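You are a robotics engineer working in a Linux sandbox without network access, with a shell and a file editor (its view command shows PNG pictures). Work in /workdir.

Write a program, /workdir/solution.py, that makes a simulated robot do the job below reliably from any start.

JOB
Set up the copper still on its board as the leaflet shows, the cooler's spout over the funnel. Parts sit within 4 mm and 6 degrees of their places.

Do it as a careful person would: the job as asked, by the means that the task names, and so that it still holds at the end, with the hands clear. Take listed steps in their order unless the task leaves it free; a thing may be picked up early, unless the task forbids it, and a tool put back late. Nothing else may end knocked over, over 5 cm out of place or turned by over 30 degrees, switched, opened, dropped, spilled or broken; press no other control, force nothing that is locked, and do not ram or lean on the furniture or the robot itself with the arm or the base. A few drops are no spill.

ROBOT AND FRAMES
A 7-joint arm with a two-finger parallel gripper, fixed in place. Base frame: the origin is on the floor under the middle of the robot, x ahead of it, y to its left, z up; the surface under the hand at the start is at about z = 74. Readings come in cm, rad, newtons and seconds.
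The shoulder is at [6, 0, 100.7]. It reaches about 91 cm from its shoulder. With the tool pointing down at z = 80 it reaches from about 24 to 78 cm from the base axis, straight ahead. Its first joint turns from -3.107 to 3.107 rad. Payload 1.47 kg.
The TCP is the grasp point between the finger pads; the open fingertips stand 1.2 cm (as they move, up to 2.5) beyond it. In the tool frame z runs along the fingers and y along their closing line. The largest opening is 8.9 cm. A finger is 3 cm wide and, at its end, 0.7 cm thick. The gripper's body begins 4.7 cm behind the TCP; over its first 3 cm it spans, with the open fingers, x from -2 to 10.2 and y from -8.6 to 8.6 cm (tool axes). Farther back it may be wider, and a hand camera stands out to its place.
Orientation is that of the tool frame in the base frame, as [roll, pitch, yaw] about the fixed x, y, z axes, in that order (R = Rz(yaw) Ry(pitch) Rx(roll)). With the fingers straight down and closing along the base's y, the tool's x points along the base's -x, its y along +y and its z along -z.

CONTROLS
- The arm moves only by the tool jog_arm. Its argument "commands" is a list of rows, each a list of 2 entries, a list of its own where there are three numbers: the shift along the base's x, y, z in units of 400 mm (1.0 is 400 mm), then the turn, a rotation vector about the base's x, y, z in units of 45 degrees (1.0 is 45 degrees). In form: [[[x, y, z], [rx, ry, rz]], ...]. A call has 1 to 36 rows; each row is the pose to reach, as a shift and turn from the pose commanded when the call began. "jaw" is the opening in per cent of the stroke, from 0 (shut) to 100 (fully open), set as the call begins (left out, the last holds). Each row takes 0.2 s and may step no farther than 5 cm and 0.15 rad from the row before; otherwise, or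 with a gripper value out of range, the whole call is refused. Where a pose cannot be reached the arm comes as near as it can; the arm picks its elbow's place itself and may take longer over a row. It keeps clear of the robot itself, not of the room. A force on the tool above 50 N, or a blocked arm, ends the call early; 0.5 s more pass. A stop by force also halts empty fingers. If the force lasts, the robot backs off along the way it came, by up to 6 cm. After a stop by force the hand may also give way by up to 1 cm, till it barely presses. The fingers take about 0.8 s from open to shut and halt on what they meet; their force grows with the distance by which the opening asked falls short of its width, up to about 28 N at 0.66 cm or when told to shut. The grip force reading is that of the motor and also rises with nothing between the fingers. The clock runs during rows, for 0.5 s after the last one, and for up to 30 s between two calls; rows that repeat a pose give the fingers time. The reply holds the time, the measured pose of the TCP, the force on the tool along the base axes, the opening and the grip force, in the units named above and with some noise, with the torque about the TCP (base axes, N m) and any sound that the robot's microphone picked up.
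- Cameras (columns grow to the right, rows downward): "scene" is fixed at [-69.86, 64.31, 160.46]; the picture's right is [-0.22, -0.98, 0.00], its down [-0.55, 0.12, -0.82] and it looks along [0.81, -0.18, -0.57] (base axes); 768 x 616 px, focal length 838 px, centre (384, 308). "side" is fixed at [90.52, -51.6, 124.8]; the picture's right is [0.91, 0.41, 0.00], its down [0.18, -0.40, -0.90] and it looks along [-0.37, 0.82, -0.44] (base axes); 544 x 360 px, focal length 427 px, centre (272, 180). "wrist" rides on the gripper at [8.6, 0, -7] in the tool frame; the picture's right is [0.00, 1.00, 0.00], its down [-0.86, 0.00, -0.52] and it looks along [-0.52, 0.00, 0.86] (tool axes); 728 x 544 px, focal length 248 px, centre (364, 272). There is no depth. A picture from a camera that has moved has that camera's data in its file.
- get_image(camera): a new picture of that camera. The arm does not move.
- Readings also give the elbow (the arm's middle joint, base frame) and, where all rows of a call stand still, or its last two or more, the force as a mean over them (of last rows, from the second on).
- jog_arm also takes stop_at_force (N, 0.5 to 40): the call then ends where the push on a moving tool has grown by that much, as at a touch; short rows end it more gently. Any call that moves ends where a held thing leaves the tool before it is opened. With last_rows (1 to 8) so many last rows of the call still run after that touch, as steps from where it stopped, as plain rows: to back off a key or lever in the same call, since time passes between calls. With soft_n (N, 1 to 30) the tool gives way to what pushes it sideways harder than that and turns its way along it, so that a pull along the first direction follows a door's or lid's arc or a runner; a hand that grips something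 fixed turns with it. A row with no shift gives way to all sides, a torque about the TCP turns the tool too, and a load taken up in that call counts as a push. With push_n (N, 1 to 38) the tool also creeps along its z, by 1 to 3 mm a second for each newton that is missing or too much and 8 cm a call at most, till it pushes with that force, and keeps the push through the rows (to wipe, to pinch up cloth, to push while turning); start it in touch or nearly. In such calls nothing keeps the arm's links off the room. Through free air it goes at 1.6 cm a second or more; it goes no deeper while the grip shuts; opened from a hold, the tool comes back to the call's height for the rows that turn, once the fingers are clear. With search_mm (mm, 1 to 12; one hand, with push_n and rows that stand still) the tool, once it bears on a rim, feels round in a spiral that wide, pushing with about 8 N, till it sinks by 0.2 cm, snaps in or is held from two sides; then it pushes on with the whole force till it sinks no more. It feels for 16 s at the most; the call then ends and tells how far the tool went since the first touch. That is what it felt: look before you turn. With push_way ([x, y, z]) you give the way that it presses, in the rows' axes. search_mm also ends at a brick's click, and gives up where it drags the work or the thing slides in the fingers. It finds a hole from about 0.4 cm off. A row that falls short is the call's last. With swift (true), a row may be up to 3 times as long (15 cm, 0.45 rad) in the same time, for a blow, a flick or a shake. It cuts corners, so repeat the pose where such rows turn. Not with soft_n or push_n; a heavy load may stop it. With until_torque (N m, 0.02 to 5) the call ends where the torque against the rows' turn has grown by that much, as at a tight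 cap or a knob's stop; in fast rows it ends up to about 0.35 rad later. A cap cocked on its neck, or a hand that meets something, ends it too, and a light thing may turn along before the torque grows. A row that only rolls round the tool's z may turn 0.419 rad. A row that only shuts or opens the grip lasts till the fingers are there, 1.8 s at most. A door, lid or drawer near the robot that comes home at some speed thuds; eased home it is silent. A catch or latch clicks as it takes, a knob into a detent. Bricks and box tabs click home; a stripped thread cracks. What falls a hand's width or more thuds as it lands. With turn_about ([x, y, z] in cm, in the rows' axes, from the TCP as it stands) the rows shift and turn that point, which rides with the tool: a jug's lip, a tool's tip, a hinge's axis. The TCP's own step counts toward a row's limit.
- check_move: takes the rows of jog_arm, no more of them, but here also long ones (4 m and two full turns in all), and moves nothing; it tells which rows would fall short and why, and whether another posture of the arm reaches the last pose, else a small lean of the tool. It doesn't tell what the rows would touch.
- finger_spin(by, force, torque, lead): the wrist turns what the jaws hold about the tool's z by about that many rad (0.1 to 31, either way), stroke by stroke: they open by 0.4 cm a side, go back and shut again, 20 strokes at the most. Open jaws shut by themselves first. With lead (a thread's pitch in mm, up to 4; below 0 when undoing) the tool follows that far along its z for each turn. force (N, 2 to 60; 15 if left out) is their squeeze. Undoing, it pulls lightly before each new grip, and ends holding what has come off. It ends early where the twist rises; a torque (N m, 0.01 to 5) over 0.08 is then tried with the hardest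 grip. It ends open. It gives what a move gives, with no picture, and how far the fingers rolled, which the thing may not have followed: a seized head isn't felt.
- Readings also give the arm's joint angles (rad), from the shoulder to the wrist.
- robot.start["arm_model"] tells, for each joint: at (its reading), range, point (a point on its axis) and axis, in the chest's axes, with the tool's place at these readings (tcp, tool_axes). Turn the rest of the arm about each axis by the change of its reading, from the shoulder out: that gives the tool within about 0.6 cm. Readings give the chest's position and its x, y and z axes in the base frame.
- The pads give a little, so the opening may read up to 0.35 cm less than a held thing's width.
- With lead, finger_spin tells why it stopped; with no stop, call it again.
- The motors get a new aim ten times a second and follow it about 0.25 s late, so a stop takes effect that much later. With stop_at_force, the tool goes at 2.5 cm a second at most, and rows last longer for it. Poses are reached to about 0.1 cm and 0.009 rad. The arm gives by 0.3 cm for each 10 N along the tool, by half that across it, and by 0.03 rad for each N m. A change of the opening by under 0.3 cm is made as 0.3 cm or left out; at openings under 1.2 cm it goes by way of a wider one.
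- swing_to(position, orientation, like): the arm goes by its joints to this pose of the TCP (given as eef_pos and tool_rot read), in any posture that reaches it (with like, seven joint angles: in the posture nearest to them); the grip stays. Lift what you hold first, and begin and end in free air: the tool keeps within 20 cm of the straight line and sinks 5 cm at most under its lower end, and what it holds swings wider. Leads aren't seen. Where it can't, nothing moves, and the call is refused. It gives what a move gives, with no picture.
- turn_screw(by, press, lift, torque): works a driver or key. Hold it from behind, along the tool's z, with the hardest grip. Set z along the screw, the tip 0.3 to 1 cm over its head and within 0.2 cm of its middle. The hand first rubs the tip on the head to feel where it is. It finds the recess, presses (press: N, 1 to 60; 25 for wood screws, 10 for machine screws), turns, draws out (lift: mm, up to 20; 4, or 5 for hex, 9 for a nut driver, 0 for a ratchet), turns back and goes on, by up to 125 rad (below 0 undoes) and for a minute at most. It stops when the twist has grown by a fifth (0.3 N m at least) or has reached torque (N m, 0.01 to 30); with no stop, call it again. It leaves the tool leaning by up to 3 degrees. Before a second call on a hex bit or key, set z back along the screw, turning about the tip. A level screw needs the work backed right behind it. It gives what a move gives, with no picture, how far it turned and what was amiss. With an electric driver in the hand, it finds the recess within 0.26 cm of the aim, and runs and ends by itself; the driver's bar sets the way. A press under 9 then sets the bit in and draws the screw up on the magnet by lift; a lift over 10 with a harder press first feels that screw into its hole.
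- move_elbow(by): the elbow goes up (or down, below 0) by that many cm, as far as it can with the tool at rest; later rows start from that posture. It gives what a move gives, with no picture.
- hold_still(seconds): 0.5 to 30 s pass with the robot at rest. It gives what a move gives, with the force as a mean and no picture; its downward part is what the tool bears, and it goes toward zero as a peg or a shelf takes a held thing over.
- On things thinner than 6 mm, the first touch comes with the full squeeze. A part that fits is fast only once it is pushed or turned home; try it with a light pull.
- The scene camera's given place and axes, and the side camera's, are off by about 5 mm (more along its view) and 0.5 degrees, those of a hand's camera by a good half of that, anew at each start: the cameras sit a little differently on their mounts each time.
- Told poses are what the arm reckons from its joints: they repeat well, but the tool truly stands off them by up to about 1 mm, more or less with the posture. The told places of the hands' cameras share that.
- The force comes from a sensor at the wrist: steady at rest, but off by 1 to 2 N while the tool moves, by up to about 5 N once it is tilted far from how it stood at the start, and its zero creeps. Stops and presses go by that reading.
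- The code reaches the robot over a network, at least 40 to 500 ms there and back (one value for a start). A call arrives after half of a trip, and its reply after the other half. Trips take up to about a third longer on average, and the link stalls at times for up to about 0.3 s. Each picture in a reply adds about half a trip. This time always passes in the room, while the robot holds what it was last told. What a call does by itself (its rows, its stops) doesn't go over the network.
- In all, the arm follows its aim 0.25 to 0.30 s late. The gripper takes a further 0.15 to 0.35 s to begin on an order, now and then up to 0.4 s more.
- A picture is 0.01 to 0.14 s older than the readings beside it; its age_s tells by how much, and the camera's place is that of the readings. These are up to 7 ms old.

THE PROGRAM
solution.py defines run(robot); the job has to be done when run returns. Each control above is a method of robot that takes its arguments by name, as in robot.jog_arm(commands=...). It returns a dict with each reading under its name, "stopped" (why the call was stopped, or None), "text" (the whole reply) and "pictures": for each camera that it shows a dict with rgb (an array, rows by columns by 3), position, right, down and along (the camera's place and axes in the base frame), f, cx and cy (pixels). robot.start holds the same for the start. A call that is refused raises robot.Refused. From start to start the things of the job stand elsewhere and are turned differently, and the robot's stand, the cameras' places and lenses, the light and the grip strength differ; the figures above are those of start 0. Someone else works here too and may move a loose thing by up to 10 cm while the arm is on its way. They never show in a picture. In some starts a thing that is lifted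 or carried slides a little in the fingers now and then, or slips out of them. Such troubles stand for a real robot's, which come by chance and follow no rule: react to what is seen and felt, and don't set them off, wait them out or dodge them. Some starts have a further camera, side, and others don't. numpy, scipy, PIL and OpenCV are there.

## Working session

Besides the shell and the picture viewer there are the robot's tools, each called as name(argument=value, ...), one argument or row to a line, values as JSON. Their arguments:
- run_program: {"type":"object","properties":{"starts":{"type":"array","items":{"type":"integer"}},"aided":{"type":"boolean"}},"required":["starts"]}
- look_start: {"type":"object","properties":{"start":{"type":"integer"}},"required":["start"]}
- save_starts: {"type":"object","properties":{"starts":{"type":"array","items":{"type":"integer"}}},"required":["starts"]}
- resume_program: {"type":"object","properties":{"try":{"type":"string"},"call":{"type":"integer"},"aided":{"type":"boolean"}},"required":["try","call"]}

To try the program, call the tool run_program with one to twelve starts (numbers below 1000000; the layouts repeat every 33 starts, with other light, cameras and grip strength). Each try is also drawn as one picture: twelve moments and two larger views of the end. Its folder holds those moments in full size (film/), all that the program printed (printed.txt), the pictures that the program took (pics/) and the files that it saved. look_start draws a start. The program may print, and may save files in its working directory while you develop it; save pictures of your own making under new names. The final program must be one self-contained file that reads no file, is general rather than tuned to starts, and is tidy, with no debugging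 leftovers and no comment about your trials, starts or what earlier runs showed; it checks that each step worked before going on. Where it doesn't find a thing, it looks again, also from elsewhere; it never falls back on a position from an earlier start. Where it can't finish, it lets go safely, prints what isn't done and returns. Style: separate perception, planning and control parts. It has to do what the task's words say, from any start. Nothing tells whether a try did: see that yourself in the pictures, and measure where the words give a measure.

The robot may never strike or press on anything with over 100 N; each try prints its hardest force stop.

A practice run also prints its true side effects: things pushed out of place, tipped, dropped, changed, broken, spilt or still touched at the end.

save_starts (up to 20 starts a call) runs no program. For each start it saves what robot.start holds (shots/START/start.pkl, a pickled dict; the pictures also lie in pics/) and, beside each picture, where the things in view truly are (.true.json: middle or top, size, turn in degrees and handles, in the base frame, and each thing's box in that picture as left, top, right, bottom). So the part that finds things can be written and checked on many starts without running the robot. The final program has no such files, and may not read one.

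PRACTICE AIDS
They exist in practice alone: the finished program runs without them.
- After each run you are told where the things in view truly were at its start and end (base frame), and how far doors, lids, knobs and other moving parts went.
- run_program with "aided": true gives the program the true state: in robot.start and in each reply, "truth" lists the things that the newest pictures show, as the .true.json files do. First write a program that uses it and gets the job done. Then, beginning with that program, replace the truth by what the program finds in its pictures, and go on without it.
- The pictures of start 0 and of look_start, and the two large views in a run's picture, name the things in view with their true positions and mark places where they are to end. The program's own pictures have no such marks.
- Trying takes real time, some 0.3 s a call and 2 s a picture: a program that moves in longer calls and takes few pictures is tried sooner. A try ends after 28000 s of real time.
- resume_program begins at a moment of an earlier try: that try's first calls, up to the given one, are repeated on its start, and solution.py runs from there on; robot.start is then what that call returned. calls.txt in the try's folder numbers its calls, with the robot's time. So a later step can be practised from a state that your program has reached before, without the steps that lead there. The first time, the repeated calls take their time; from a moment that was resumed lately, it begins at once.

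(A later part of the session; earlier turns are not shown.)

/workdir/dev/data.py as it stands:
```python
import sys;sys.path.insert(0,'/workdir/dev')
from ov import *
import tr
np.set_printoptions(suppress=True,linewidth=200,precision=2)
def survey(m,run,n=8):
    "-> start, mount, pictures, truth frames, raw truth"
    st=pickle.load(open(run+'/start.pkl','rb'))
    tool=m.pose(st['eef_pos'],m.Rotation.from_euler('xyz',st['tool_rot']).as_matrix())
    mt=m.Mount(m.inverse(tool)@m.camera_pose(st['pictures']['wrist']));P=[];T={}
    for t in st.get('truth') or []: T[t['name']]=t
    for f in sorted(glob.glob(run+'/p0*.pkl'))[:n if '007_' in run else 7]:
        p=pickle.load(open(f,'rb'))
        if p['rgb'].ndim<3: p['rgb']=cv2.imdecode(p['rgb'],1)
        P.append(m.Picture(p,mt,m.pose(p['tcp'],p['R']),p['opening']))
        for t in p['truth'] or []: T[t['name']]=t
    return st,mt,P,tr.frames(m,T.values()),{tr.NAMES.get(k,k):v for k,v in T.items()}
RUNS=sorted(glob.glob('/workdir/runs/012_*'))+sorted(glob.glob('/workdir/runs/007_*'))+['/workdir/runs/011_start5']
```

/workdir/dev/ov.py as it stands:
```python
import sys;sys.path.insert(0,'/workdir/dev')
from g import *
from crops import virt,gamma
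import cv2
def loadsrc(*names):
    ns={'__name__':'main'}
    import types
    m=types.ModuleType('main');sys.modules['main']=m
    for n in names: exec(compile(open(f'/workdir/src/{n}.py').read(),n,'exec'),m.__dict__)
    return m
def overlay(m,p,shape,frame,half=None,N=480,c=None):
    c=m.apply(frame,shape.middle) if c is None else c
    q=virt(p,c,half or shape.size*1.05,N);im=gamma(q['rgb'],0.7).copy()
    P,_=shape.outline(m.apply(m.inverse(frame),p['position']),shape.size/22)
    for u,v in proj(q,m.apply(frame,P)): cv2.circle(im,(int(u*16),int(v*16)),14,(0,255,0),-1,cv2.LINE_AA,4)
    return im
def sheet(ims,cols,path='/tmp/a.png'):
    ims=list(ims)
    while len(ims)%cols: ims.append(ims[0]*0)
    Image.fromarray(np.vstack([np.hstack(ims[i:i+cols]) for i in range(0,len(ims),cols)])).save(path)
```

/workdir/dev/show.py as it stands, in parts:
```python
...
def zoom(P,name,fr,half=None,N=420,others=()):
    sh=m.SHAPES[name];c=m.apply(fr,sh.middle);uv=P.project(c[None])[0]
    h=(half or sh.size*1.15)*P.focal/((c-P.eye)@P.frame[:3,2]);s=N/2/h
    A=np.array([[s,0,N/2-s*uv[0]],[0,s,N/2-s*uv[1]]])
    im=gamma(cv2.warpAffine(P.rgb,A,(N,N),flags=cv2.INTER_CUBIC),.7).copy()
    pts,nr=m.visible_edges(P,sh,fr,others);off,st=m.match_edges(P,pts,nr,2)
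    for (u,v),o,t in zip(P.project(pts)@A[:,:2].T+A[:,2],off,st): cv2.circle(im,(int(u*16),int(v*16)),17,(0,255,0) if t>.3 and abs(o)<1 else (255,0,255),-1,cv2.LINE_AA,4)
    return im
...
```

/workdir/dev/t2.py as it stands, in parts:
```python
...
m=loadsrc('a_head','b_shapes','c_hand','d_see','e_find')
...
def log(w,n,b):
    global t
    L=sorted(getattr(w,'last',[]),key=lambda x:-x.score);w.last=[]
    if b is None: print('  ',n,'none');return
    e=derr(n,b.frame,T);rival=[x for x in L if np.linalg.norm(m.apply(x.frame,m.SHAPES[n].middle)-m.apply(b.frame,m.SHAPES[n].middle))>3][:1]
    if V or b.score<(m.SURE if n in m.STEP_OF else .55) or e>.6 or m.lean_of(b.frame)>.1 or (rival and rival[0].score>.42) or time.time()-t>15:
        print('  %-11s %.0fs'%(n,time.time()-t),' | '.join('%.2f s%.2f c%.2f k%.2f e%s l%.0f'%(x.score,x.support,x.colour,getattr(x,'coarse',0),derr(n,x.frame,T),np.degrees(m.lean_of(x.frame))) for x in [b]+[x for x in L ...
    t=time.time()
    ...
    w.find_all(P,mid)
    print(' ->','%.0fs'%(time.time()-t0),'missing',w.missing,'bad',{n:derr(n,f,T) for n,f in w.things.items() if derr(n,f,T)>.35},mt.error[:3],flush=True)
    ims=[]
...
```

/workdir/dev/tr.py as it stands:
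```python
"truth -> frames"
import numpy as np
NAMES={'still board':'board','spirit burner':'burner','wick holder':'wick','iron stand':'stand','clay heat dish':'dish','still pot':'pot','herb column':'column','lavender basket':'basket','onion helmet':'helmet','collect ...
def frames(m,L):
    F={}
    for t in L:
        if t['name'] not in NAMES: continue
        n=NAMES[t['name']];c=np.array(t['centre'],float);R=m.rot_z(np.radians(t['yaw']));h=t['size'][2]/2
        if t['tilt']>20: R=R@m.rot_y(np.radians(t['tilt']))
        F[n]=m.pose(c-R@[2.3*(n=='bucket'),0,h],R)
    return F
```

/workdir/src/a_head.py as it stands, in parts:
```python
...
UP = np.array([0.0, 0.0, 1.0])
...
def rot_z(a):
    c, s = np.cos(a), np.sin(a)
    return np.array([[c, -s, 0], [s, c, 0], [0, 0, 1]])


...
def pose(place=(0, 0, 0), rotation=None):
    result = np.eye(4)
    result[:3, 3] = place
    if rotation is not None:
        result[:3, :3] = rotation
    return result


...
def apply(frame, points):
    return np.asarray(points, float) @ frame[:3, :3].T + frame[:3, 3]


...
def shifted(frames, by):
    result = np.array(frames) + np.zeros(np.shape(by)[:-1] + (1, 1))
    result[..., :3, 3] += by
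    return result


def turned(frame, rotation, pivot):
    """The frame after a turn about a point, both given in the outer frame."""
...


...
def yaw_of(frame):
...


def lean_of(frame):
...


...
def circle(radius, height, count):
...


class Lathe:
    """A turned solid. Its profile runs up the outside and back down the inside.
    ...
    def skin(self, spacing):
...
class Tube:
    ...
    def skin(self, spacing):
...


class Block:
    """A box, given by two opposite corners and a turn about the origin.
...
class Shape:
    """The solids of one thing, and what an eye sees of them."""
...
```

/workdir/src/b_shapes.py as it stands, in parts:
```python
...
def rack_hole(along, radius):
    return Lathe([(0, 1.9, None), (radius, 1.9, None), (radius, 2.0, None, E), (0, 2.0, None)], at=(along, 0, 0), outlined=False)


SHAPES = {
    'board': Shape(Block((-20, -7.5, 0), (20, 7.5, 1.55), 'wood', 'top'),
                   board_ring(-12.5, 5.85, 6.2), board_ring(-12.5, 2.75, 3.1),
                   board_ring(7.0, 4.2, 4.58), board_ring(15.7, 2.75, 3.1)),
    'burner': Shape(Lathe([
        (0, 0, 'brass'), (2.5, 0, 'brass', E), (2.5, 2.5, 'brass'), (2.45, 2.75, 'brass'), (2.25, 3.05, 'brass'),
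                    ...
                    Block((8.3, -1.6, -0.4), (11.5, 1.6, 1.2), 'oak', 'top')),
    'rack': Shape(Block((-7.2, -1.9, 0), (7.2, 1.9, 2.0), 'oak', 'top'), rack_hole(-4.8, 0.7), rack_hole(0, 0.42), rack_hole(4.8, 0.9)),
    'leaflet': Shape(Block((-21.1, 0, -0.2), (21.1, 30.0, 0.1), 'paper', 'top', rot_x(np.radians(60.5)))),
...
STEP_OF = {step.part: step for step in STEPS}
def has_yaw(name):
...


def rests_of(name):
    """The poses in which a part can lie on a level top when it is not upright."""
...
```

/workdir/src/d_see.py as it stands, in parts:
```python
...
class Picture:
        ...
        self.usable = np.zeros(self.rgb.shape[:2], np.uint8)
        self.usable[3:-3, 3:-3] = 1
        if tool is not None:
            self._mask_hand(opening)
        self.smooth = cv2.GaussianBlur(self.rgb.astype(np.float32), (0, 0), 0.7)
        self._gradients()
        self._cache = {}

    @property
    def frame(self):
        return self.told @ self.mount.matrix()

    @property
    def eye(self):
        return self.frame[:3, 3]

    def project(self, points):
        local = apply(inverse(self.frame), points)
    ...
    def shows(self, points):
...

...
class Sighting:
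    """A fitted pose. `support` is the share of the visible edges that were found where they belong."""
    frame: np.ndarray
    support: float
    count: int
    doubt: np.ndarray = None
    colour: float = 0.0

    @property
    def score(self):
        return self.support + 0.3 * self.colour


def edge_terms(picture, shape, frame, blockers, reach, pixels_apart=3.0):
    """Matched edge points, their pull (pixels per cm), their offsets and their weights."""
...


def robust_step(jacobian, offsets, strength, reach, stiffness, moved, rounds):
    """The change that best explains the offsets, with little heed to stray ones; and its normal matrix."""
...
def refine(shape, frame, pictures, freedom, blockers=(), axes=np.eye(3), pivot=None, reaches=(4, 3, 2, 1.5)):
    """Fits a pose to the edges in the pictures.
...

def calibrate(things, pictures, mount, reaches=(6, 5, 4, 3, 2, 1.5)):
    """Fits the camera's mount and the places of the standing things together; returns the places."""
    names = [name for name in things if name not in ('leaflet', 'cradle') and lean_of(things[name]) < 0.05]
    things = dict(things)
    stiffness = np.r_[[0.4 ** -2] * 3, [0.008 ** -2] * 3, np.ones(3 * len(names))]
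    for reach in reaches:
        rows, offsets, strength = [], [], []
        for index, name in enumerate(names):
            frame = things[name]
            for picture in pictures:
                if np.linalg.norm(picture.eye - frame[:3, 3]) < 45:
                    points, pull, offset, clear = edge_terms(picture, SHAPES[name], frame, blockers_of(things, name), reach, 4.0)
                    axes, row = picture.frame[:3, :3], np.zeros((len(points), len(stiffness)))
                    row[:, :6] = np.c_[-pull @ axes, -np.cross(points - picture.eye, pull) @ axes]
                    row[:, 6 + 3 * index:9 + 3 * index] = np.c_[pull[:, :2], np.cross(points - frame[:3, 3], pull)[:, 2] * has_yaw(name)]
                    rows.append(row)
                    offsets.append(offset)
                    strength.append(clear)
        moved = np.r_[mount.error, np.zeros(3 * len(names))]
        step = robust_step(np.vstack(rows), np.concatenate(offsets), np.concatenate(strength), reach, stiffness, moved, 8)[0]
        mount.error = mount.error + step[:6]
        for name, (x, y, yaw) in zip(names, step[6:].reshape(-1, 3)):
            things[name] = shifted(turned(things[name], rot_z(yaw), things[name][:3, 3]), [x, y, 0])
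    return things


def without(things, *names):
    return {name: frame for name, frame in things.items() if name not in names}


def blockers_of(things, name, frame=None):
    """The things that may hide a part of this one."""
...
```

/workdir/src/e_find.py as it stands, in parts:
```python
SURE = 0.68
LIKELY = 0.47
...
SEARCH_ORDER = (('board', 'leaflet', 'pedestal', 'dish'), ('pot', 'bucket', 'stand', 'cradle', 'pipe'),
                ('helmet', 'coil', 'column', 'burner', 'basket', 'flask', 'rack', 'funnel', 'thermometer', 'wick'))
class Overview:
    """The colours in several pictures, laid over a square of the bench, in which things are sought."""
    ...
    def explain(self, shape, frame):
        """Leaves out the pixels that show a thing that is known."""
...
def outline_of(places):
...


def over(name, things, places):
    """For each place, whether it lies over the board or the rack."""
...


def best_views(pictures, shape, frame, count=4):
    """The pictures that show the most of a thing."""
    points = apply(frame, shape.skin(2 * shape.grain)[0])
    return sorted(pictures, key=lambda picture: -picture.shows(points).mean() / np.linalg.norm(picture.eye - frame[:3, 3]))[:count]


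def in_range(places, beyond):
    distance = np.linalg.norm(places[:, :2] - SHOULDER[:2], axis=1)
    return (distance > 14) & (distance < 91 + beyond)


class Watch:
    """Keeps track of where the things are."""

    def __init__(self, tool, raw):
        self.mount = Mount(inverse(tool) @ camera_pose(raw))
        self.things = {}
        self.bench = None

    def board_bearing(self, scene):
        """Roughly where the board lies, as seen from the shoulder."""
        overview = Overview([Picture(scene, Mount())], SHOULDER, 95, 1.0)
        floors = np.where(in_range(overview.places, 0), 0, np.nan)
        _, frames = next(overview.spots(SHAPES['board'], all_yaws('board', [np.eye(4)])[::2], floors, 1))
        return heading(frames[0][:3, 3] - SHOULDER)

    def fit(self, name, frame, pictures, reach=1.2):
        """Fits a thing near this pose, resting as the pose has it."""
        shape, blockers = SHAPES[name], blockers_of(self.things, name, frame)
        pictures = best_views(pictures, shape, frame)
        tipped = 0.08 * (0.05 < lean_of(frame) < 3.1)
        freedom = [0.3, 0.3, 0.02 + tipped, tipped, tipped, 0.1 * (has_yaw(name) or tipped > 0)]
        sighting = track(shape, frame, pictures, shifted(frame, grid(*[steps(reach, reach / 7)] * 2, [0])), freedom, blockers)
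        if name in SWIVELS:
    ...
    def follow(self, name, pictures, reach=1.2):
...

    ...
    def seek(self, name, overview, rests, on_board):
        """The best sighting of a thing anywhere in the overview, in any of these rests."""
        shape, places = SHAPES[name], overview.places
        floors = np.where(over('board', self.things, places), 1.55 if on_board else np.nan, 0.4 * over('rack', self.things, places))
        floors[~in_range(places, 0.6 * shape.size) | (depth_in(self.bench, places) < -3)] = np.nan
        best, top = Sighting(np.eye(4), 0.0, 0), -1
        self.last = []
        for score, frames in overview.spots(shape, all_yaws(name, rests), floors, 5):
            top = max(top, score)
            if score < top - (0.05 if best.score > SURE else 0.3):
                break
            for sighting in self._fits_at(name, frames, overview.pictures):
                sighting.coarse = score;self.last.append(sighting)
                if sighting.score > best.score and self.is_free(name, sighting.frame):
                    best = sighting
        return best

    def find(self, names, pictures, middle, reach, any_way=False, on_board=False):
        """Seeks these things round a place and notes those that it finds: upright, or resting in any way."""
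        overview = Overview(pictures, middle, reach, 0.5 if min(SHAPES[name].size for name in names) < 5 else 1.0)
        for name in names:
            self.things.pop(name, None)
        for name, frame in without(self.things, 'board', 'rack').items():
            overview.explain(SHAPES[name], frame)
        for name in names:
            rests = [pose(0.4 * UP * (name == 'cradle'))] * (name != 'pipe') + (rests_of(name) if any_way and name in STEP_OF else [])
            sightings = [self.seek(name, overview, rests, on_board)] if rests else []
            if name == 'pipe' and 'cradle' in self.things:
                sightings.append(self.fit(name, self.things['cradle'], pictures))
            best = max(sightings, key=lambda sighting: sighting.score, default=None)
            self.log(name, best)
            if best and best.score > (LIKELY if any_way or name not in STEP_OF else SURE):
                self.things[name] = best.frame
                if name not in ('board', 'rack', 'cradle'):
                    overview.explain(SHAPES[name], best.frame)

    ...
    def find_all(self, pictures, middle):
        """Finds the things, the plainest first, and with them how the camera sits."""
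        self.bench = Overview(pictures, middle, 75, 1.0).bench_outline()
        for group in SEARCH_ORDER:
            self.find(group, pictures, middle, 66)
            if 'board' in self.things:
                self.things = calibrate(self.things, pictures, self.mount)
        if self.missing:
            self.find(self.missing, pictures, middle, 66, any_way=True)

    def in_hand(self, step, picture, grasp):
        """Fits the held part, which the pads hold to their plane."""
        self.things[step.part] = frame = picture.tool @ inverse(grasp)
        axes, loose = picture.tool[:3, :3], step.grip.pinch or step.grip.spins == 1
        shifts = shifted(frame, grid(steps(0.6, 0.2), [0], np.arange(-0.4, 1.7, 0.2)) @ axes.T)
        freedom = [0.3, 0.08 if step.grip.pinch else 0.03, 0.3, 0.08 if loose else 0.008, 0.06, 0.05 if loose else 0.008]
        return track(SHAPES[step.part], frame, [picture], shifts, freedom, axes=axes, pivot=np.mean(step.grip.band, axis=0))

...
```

```bash
cd /workdir; python3 - <<'E'
s=open('src/d_see.py').read()
a=s.index("def calibrate(");b=s.index("def without(")
s=s[:a]+'''def best_views(pictures, shape, frame, count=4):
    """The pictures that show the most of a thing."""
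    points = apply(frame, shape.skin(2 * shape.grain)[0])
    return sorted(pictures, key=lambda picture: -picture.shows(points).mean() / np.linalg.norm(picture.eye - frame[:3, 3]))[:count]


def calibrate(things, pictures, mount, reaches=(7, 6, 5, 4, 3, 2, 1.5)):
    """Fits the camera's mount and the places of the standing things together; returns the places."""
    names = [name for name in things if lean_of(things[name]) < 0.05]
    views = {name: best_views(pictures, SHAPES[name], things[name], 8 if name == 'board' else 5) for name in names}
    things = dict(things)
    stiffness = np.r_[[0.5 ** -2] * 3, [0.008 ** -2] * 3, np.ones(3 * len(names))]
    for reach in reaches:
        rows, offsets, strength = [], [], []
        for index, name in enumerate(names):
            frame = things[name]
            for picture in views[name]:
                points, pull, offset, clear = edge_terms(picture, SHAPES[name], frame, blockers_of(things, name), reach, 4.0)
                axes, row = picture.frame[:3, :3], np.zeros((len(points), len(stiffness)))
                row[:, :6] = np.c_[-pull @ axes, -np.cross(points - picture.eye, pull) @ axes]
                row[:, 6 + 3 * index:9 + 3 * index] = np.c_[pull[:, :2], np.cross(points - frame[:3, 3], pull)[:, 2] * has_yaw(name)]
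                rows.append(row)
                offsets.append(offset)
                strength.append(clear * (0.3 if name == 'leaflet' else 1))
        moved = np.r_[mount.error, np.zeros(3 * len(names))]
        step = robust_step(np.vstack(rows), np.concatenate(offsets), np.concatenate(strength), reach, stiffness, moved, 8)[0]
        mount.error = mount.error + step[:6]
        for name, (x, y, yaw) in zip(names, step[6:].reshape(-1, 3)):
            things[name] = shifted(turned(things[name], rot_z(yaw), things[name][:3, 3]), [x, y, 0])
    return things


'''+s[b:]
open('src/d_see.py','w').write(s)
s=open('src/e_find.py').read()
a=s.index("def best_views(");b=s.index("def in_range(")
s=s[:a]+s[b:]
a=s.index("    def find(self");b=s.index("    @property\n    def missing")
s=s[:a]+'''    def _sight(self, name, overview, any_way, on_board):
        """The best sighting of a thing: as it usually stands, or else, with `any_way`, tipped over."""
        if name != 'pipe':
            best = self.seek(name, overview, [pose(0.4 * UP * (name == 'cradle'))], on_board)
        else:
            best = self.fit(name, self.things['cradle'], overview.pictures) if 'cradle' in self.things else Sighting()
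        if any_way and name in STEP_OF and best.score < SURE:
            tipped = self.seek(name, overview, rests_of(name), on_board)
            best = tipped if tipped.score > best.score + 0.04 else best
        return best

    def find(self, names, pictures, middle, reach, any_way=True, on_board=False):
        """Seeks these things round a place, and notes those that it finds."""
        overview = Overview(pictures, middle, reach, 0.5 if min(SHAPES[name].size for name in names) < 5 else 1.0)
        self.things = without(self.things, *names)
        for name, frame in without(self.things, 'board', 'rack').items():
            overview.explain(SHAPES[name], frame)
        for name in names:
            best = self._sight(name, overview, any_way, on_board)
            self.log(name, best)
            if best.score > LIKELY - 0.12 * (not any_way):
                self.things[name] = best.frame
                if name not in ('board', 'rack', 'cradle'):
                    overview.explain(SHAPES[name], best.frame)

'''+s[b:]
a=s.index("        for group in SEARCH_ORDER:\n            self.find(");b=s.index("    def in_hand(")
s=s[:a]+'''        for group in SEARCH_ORDER:
            self.find(group, pictures, middle, 66, any_way=group is SEARCH_ORDER[-1])
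            if self.things:
                self.things = calibrate(self.things, pictures, self.mount)
        scores = {name: self.follow(name, pictures, 0.3).score for name in self.things}
        self.things = {name: frame for name, frame in self.things.items() if scores[name] > LIKELY}
        self.scores = scores
        if self.missing:
            self.find(self.missing, pictures, middle, 66)

'''+s[b:]
s=s.replace("Sighting(np.eye(4), 0.0, 0), -1","Sighting(), -1").replace("        self.last = []\n","")
s=s.replace("        self.bench = None\n","        self.bench = None;self.last=[]\n")
open('src/e_find.py','w').write(s)
s=open('src/d_see.py').read()
s=s.replace("""    frame: np.ndarray
    support: float
    count: int
""","""    frame: np.ndarray = None
    support: float = 0.0
    count: int = 0
""")
open('src/d_see.py','w').write(s)
s=open('dev/t2.py').read()
s=s.replace("if b is None:","if b.frame is None:").replace("mt.error[:3],flush","mt.error[:3],np.degrees(mt.error[3:]),' '.join('%s%.0f'%(n[:3],100*v) for n,v in w.scores.items()),flush").replace("b.score<(m.SURE if n in m.STEP_OF else .55) or e>.6","b.score<.45 or e>1.2").replace(">.42) or time",">b.score-.2) or time").replace(">15:",">25:")
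open('dev/t2.py','w').write(s)
E
cd dev; (OMP_NUM_THREADS=1 python3 t2.py 012_start67 012_start72 012_start78 > /tmp/o1 2>&1 &  OMP_NUM_THREADS=1 python3 t2.py 012_start83 012_start9 > /tmp/o2 2>&1; wait); cat /tmp/o1 /tmp/o2
```

```text
012_start67
  wick        6s 0.51 s0.35 c0.54 k0.54 e57.4 l123 | 0.46 s0.29 c0.57 k0.55 e57.3 l121 | 0.36 s0.19 c0.58 k0.55 e58.0 l121
 -> 56s missing [] bad {'wick': 57.4} [-0.07  0.11  0.42] [-0.04  0.02 -0.02] boa100 lea103 ped106 dis110 pot100 buc109 sta88 cra85 pip83 hel91 coi86 col103 bur93 bas95 fla90 rac61 fun102 the87 wic51
012_start72
  rack        8s 0.50 s0.54 c-0.12 k0.33 e-1 l0 | 0.45 s0.41 c0.13 k0.18 e-1 l0 | 0.45 s0.41 c0.13 k0.18 e-1 l0
 -> 60s missing [] bad {} [ 0.25 -0.31 -0.15] [0.15 0.36 0.1 ] boa103 lea107 ped111 dis108 pot105 buc114 sta90 cra96 pip83 hel103 coi90 col96 bur91 bas104 fla91 rac68 fun103 the78 wic75
012_start78
  wick        10s 0.65 s0.49 c0.55 k0.69 e0.1 l89 | 0.58 s0.42 c0.53 k0.69 e0.1 l76 | 0.47 s0.28 c0.64 k0.52 e5.6 l91
 -> 57s missing [] bad {} [-0.48  0.07  0.07] [-0.1   0.23  0.21] boa105 lea81 ped107 dis112 pot101 buc110 sta100 cra98 pip88 hel99 coi91 col98 bur77 bas89 fla91 rac74 fun107 the91 wic66
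012_start83
  funnel      3s 0.77 s0.63 c0.47 k0.78 e0.1 l68 | 0.45 s0.35 c0.33 k0.78 e0.4 l67 | 0.26 s0.23 c0.11 k0.59 e23.4 l0
 -> 61s missing [] bad {} [-0.08 -0.17 -0.32] [ 0.09  0.04 -0.16] boa105 lea115 ped106 dis106 pot94 buc103 sta95 cra80 pip79 hel87 coi77 col106 bur93 bas92 fla89 rac62 fun74 the87 wic74
012_start92
  rack        7s 0.40 s0.38 c0.08 k0.48 e-1 l0 | 0.40 s0.38 c0.08 k0.48 e-1 l0 | 0.25 s0.23 c0.09 k0.30 e-1 l0
  thermometer 6s 0.43 s0.33 c0.33 k0.83 e2.4 l61 | 0.42 s0.28 c0.46 k0.83 e2.5 l63 | 0.37 s0.23 c0.50 k0.76 e12.3 l66
  wick        7s 0.49 s0.46 c0.13 k0.44 e0.2 l0 | 0.41 s0.26 c0.49 k0.55 e11.5 l180 | 0.41 s0.26 c0.49 k0.55 e11.5 l180
  rack        23s 0.43 s0.40 c0.08 k0.48 e-1 l0 | 0.43 s0.40 c0.08 k0.48 e-1 l0 | 0.26 s0.26 c0.01 k0.30 e-1 l0
  thermometer 5s 0.44 s0.30 c0.47 k0.82 e2.5 l64 | 0.43 s0.33 c0.33 k0.82 e2.4 l61 | 0.41 s0.25 c0.53 k0.76 e11.3 l59
 -> 95s missing ['rack', 'thermometer'] bad {} [ 0.11  0.15 -0.99] [-0.27  0.03  0.32] boa91 lea113 ped102 dis83 pot88 buc87 sta86 cra72 pip77 hel85 coi77 col92 bur85 bas85 fla83 fun94 wic50
012_start98
 -> 48s missing [] bad {} [0.12 0.05 0.09] [-0.06 -0.04 -0.08] boa97 lea113 ped105 dis102 pot83 buc100 sta88 cra79 pip79 hel81 coi74 col101 bur75 bas77 fla78 rac62 fun105 the87 wic83
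```

```bash
cd /workdir/dev; cat > t3.py <<'E'
from data import *
import show
m=show.m
ims=[]
for r,err,c in (('012_start92',[.11,.15,-.99,-.27,.03,.32],(33,-22)),('012_start72',[.25,-.31,-.15,.15,.36,.1],(33,-15)),('012_start67',[-.07,.11,.42,0,0,0],(35,-20))):
    st,mt,P,F,T=survey(m,'/workdir/runs/'+r);mt.error=np.r_[err[:3],np.radians(err[3:])]
    w=m.Watch(np.eye(4),st['pictures']['wrist']);w.mount=mt;w.things=dict(F);w.bench=m.outline_of(m.circle(200,0,9));w.log=lambda n,b:print(n,b.support,b.colour,b.frame[:3,3],np.degrees(m.yaw_of(b.frame)))
    ov=m.Overview(P,c,15,.5)
    s=w.seek('rack',ov,[np.eye(4)],False);w.log('rack',s)
    for p in m.best_views(P,m.SHAPES['rack'],s.frame): ims.append(show.zoom(p,'rack',s.frame,11,400,m.blockers_of(w.things,'rack',s.frame)))
sheet(ims,4)
E
OMP_NUM_THREADS=1 python3 t3.py
```

```text
rack 0.4151898734177215 0.2805154429497051 [ 32.96 -24.17  73.99] -90.29347341146504
rack 0.6410256410256411 0.10800329063344694 [ 33.   -13.84  74.  ] -89.75673831064994
rack 0.4726775956284153 0.36986674742580256 [ 32.85 -18.96  73.99] -90.0512503753845
```

View /tmp/a.png

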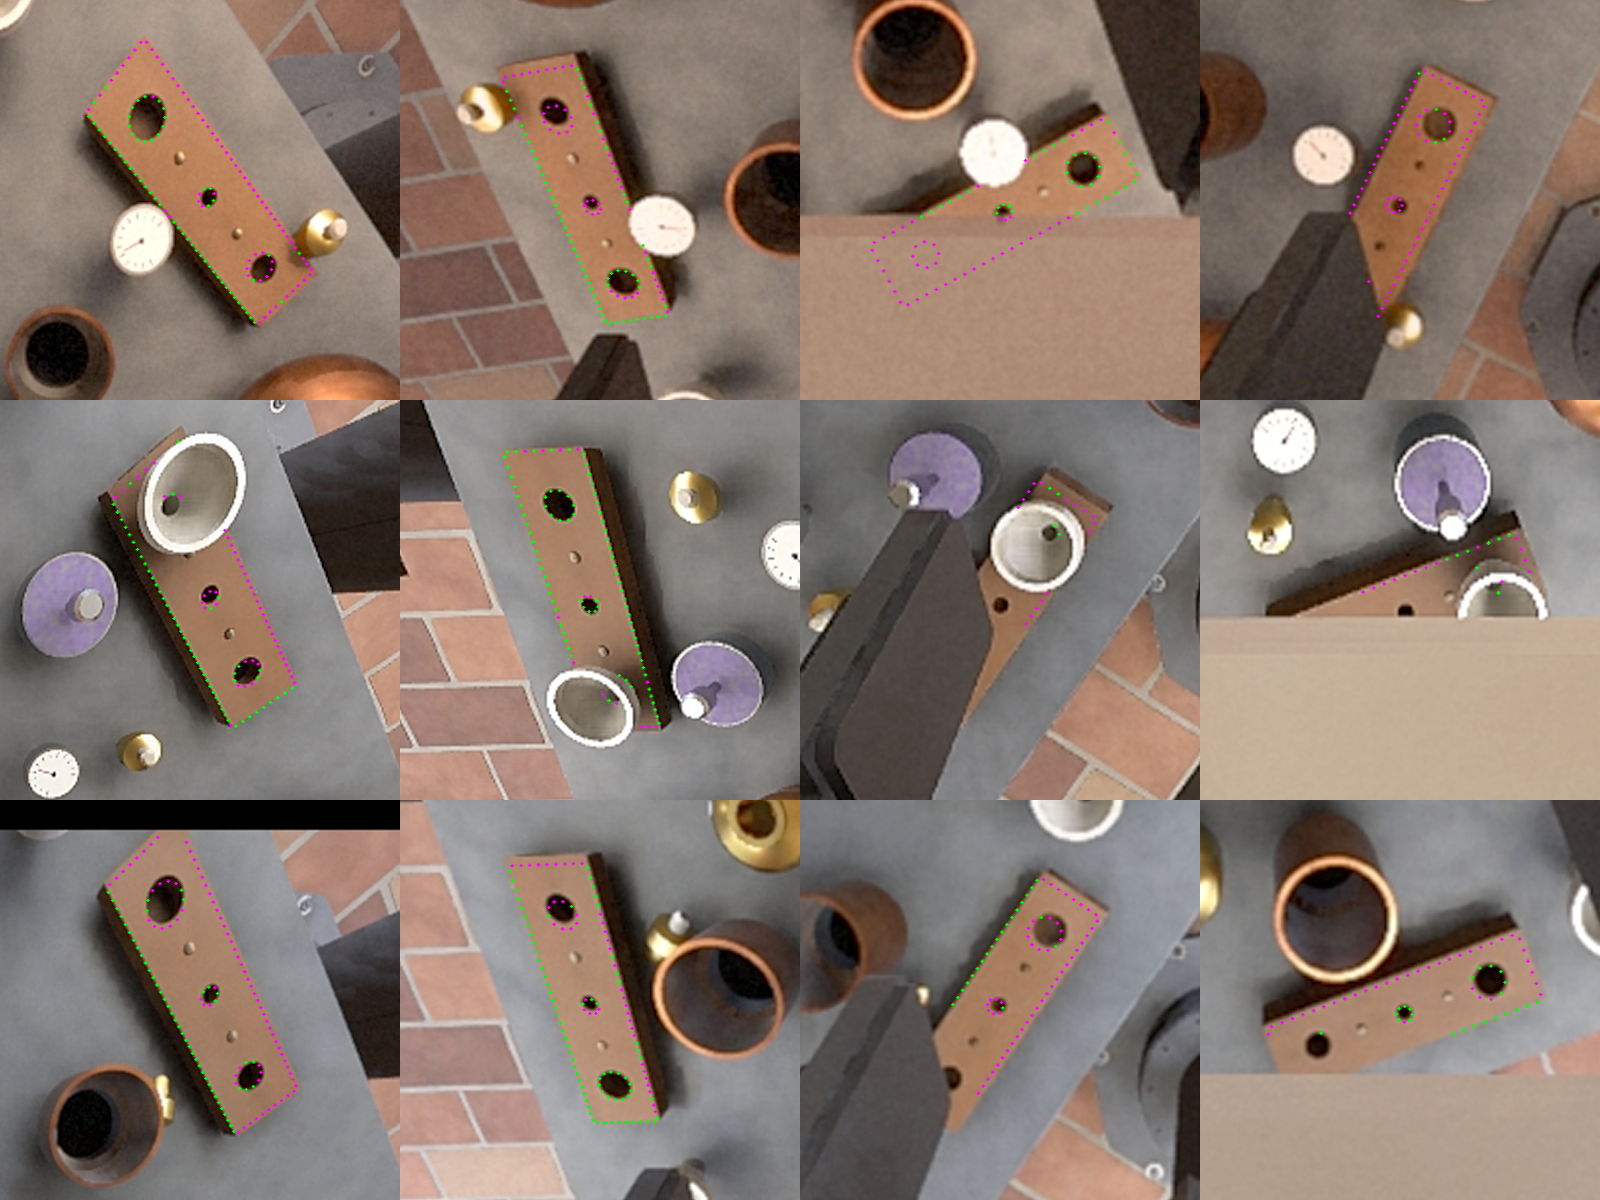

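```bash
cd /workdir/dev; cat > t3.py <<'E'
from data import *
import show
m=show.m
D=[]
for r,err,c in (('012_start92',[.11,.15,-.99,-.27,.03,.32],(33,-24.17)),('012_start72',[.25,-.31,-.15,.15,.36,.1],(33,-13.84)),('012_start67',[-.07,.11,.42,0,0,0],(32.9,-18.96))):
    st,mt,P,F,T=survey(m,'/workdir/runs/'+r);mt.error=np.r_[err[:3],np.radians(err[3:])]
    f=m.pose([*c,74],m.rot_z(-np.pi/2));D.append((f,m.best_views(P,m.SHAPES['rack'],f,5),m.blockers_of(F,'rack',f)))
def mk(L,W,H,a,r1,r2,r3):
    hole=lambda x,r:m.Lathe([(0,H-.1,None),(r,H-.1,None),(r,H,None,m.E),(0,H,None)],at=(x,0,0),outlined=False)
    return m.Shape(m.Block((-L,-W,0),(L,W,H),'oak','top'),hole(-a,r1),hole(0,r2),hole(a,r3))
def sc(p):
    sh=mk(*p);o=[]
    for f,P,b in D:
        s=m.refine(sh,f,P,[.3,.3,0,0,0,.05],b,reaches=(3,2));t=[m.edge_terms(q,sh,s.frame,b,2) for q in P]
        off=np.concatenate([x[2] for x in t]);st=np.concatenate([x[3] for x in t]);o.append((st*np.exp(-off**2/.8)).mean())
    return np.mean(o)
p=np.array([7.4,2,2.2,4.8,.7,.42,.9]);b=sc(p)
for d in (.2,.1,.05):
  for _ in range(2):
    for i in range(7):
        for s in (d,-d):
            q=p.copy();q[i]+=s;v=sc(q)
            if v>b: p,b=q,v;break
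  print(p,b)
E
OMP_NUM_THREADS=1 python3 t3.py
```

```text
[7.4  2.   1.8  5.   0.7  0.42 0.9 ] 0.5778138085126588
[7.5  2.   1.6  5.   0.7  0.42 0.9 ] 0.6754954322436392
[7.5  2.   1.6  5.   0.7  0.42 0.9 ] 0.6754954322436392
```

```bash
cd /workdir; python3 - <<'E'
s=open('src/b_shapes.py').read()
s=s.replace("Block((-7.2, -1.9, 0), (7.2, 1.9, 2.0), 'oak', 'top'), rack_hole(-4.8, 0.7), rack_hole(0, 0.42), rack_hole(4.8, 0.9)","Block((-7.5, -2, 0), (7.5, 2, 1.6), 'oak', 'top'), rack_hole(-5, 0.7), rack_hole(0, 0.42), rack_hole(5, 0.9)")
s=s.replace("[(0, 1.9, None), (radius, 1.9, None), (radius, 2.0, None, E), (0, 2.0, None)]","[(0, 1.5, None), (radius, 1.5, None), (radius, 1.6, None, E), (0, 1.6, None)]")
open('src/b_shapes.py','w').write(s)
E
cd dev; cat > t3.py <<'E'
from data import *
import show
m=show.m
ims=[]
both=m.Shape(*m.SHAPES['pipe'].solids,*m.SHAPES['cradle'].solids);m.SHAPES['both']=both
for r,err in (('012_start98',[.12,.05,.09,-.06,-.04,-.08]),('012_start78',[-.48,.07,.07,-.1,.23,.21])):
    st,mt,P,F,T=survey(m,'/workdir/runs/'+r);mt.error=np.r_[err[:3],np.radians(err[3:])]
    print(T['pipe'])
    f=m.refine(both,F['pipe'],P,[.3,.3,0,0,0,.05]).frame;print(f[:3,3]-F['pipe'][:3,3])
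    for p in m.best_views(P,both,f,3): ims.append(show.zoom(p,'both',f,13,540))
sheet(ims,3)
E
OMP_NUM_THREADS=1 python3 t3.py
```

```text
{'name': 'swan neck pipe', 'centre': [47.2, -71.0, 80.1], 'size': [21.8, 2.3, 11.3], 'yaw': 180.0, 'tilt': 0, 'foot_top_z': [74.4, 85.7]}
[-0.    0.01  0.  ]
{'name': 'swan neck pipe', 'centre': [87.2, 0.9, 80.1], 'size': [21.8, 2.3, 11.3], 'yaw': -135.0, 'tilt': 0, 'foot_top_z': [74.4, 85.7]}
[0.03 0.01 0.  ]
```

View /tmp/a.png

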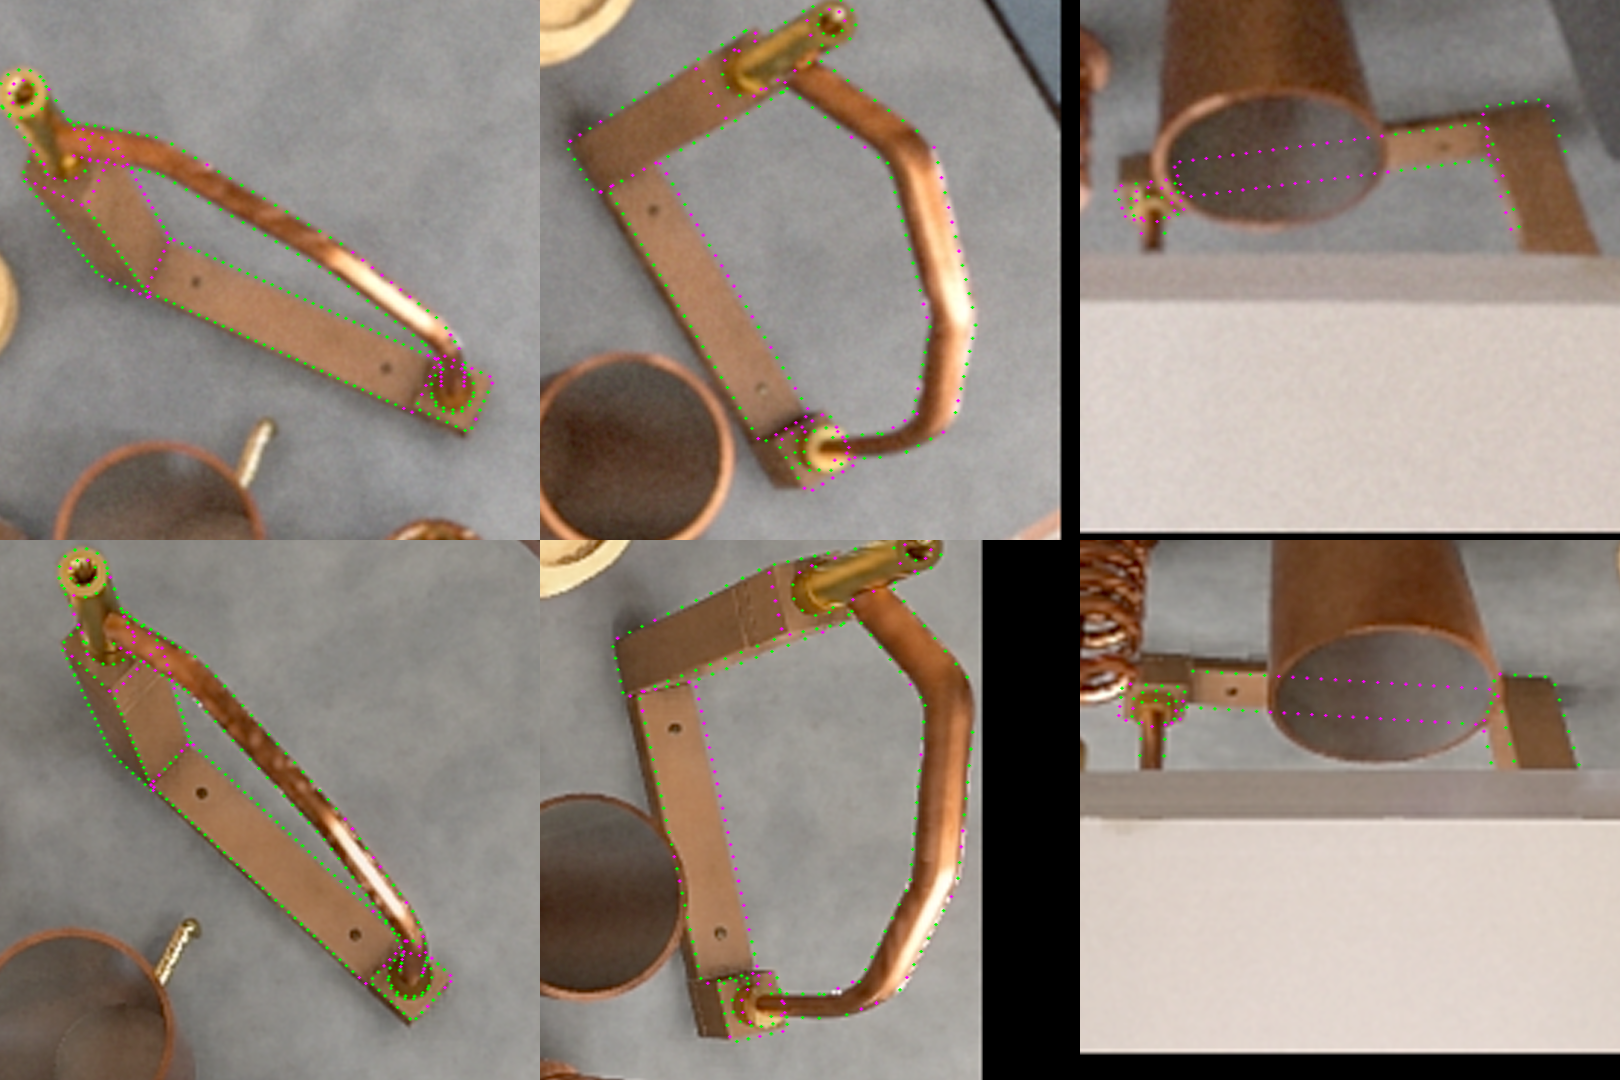

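```bash
cd /workdir; wc -l src/*.py dev/*.py; cat build.sh
```

```text
   344 src/a_head.py
   188 src/b_shapes.py
   145 src/c_hand.py
   315 src/d_see.py
   249 src/e_find.py
   281 src/f_plan.py
   196 src/g_control.py
    48 dev/cal0.py
    29 dev/cal8.py
    27 dev/crops.py
    27 dev/cstat.py
    17 dev/data.py
    75 dev/ex.py
    26 dev/g.py
    46 dev/hooks.py
    20 dev/ov.py
    72 dev/prof.py
    14 dev/rectv.py
    33 dev/show.py
    55 dev/smap.py
    12 dev/t1.py
    32 dev/t2.py
    11 dev/t3.py
    22 dev/tplan.py
    11 dev/tr.py
    18 dev/truthhooks.py
    31 dev/x_dish.py
    12 dev/x_survey.py
  2356 total
#!/bin/bash
# usage: build.sh [extra dev files...]
cd /workdir; cat src/[a-z]_*.py "$@" > solution.py; python3 -m py_compile solution.py && rm -rf __pycache__
```

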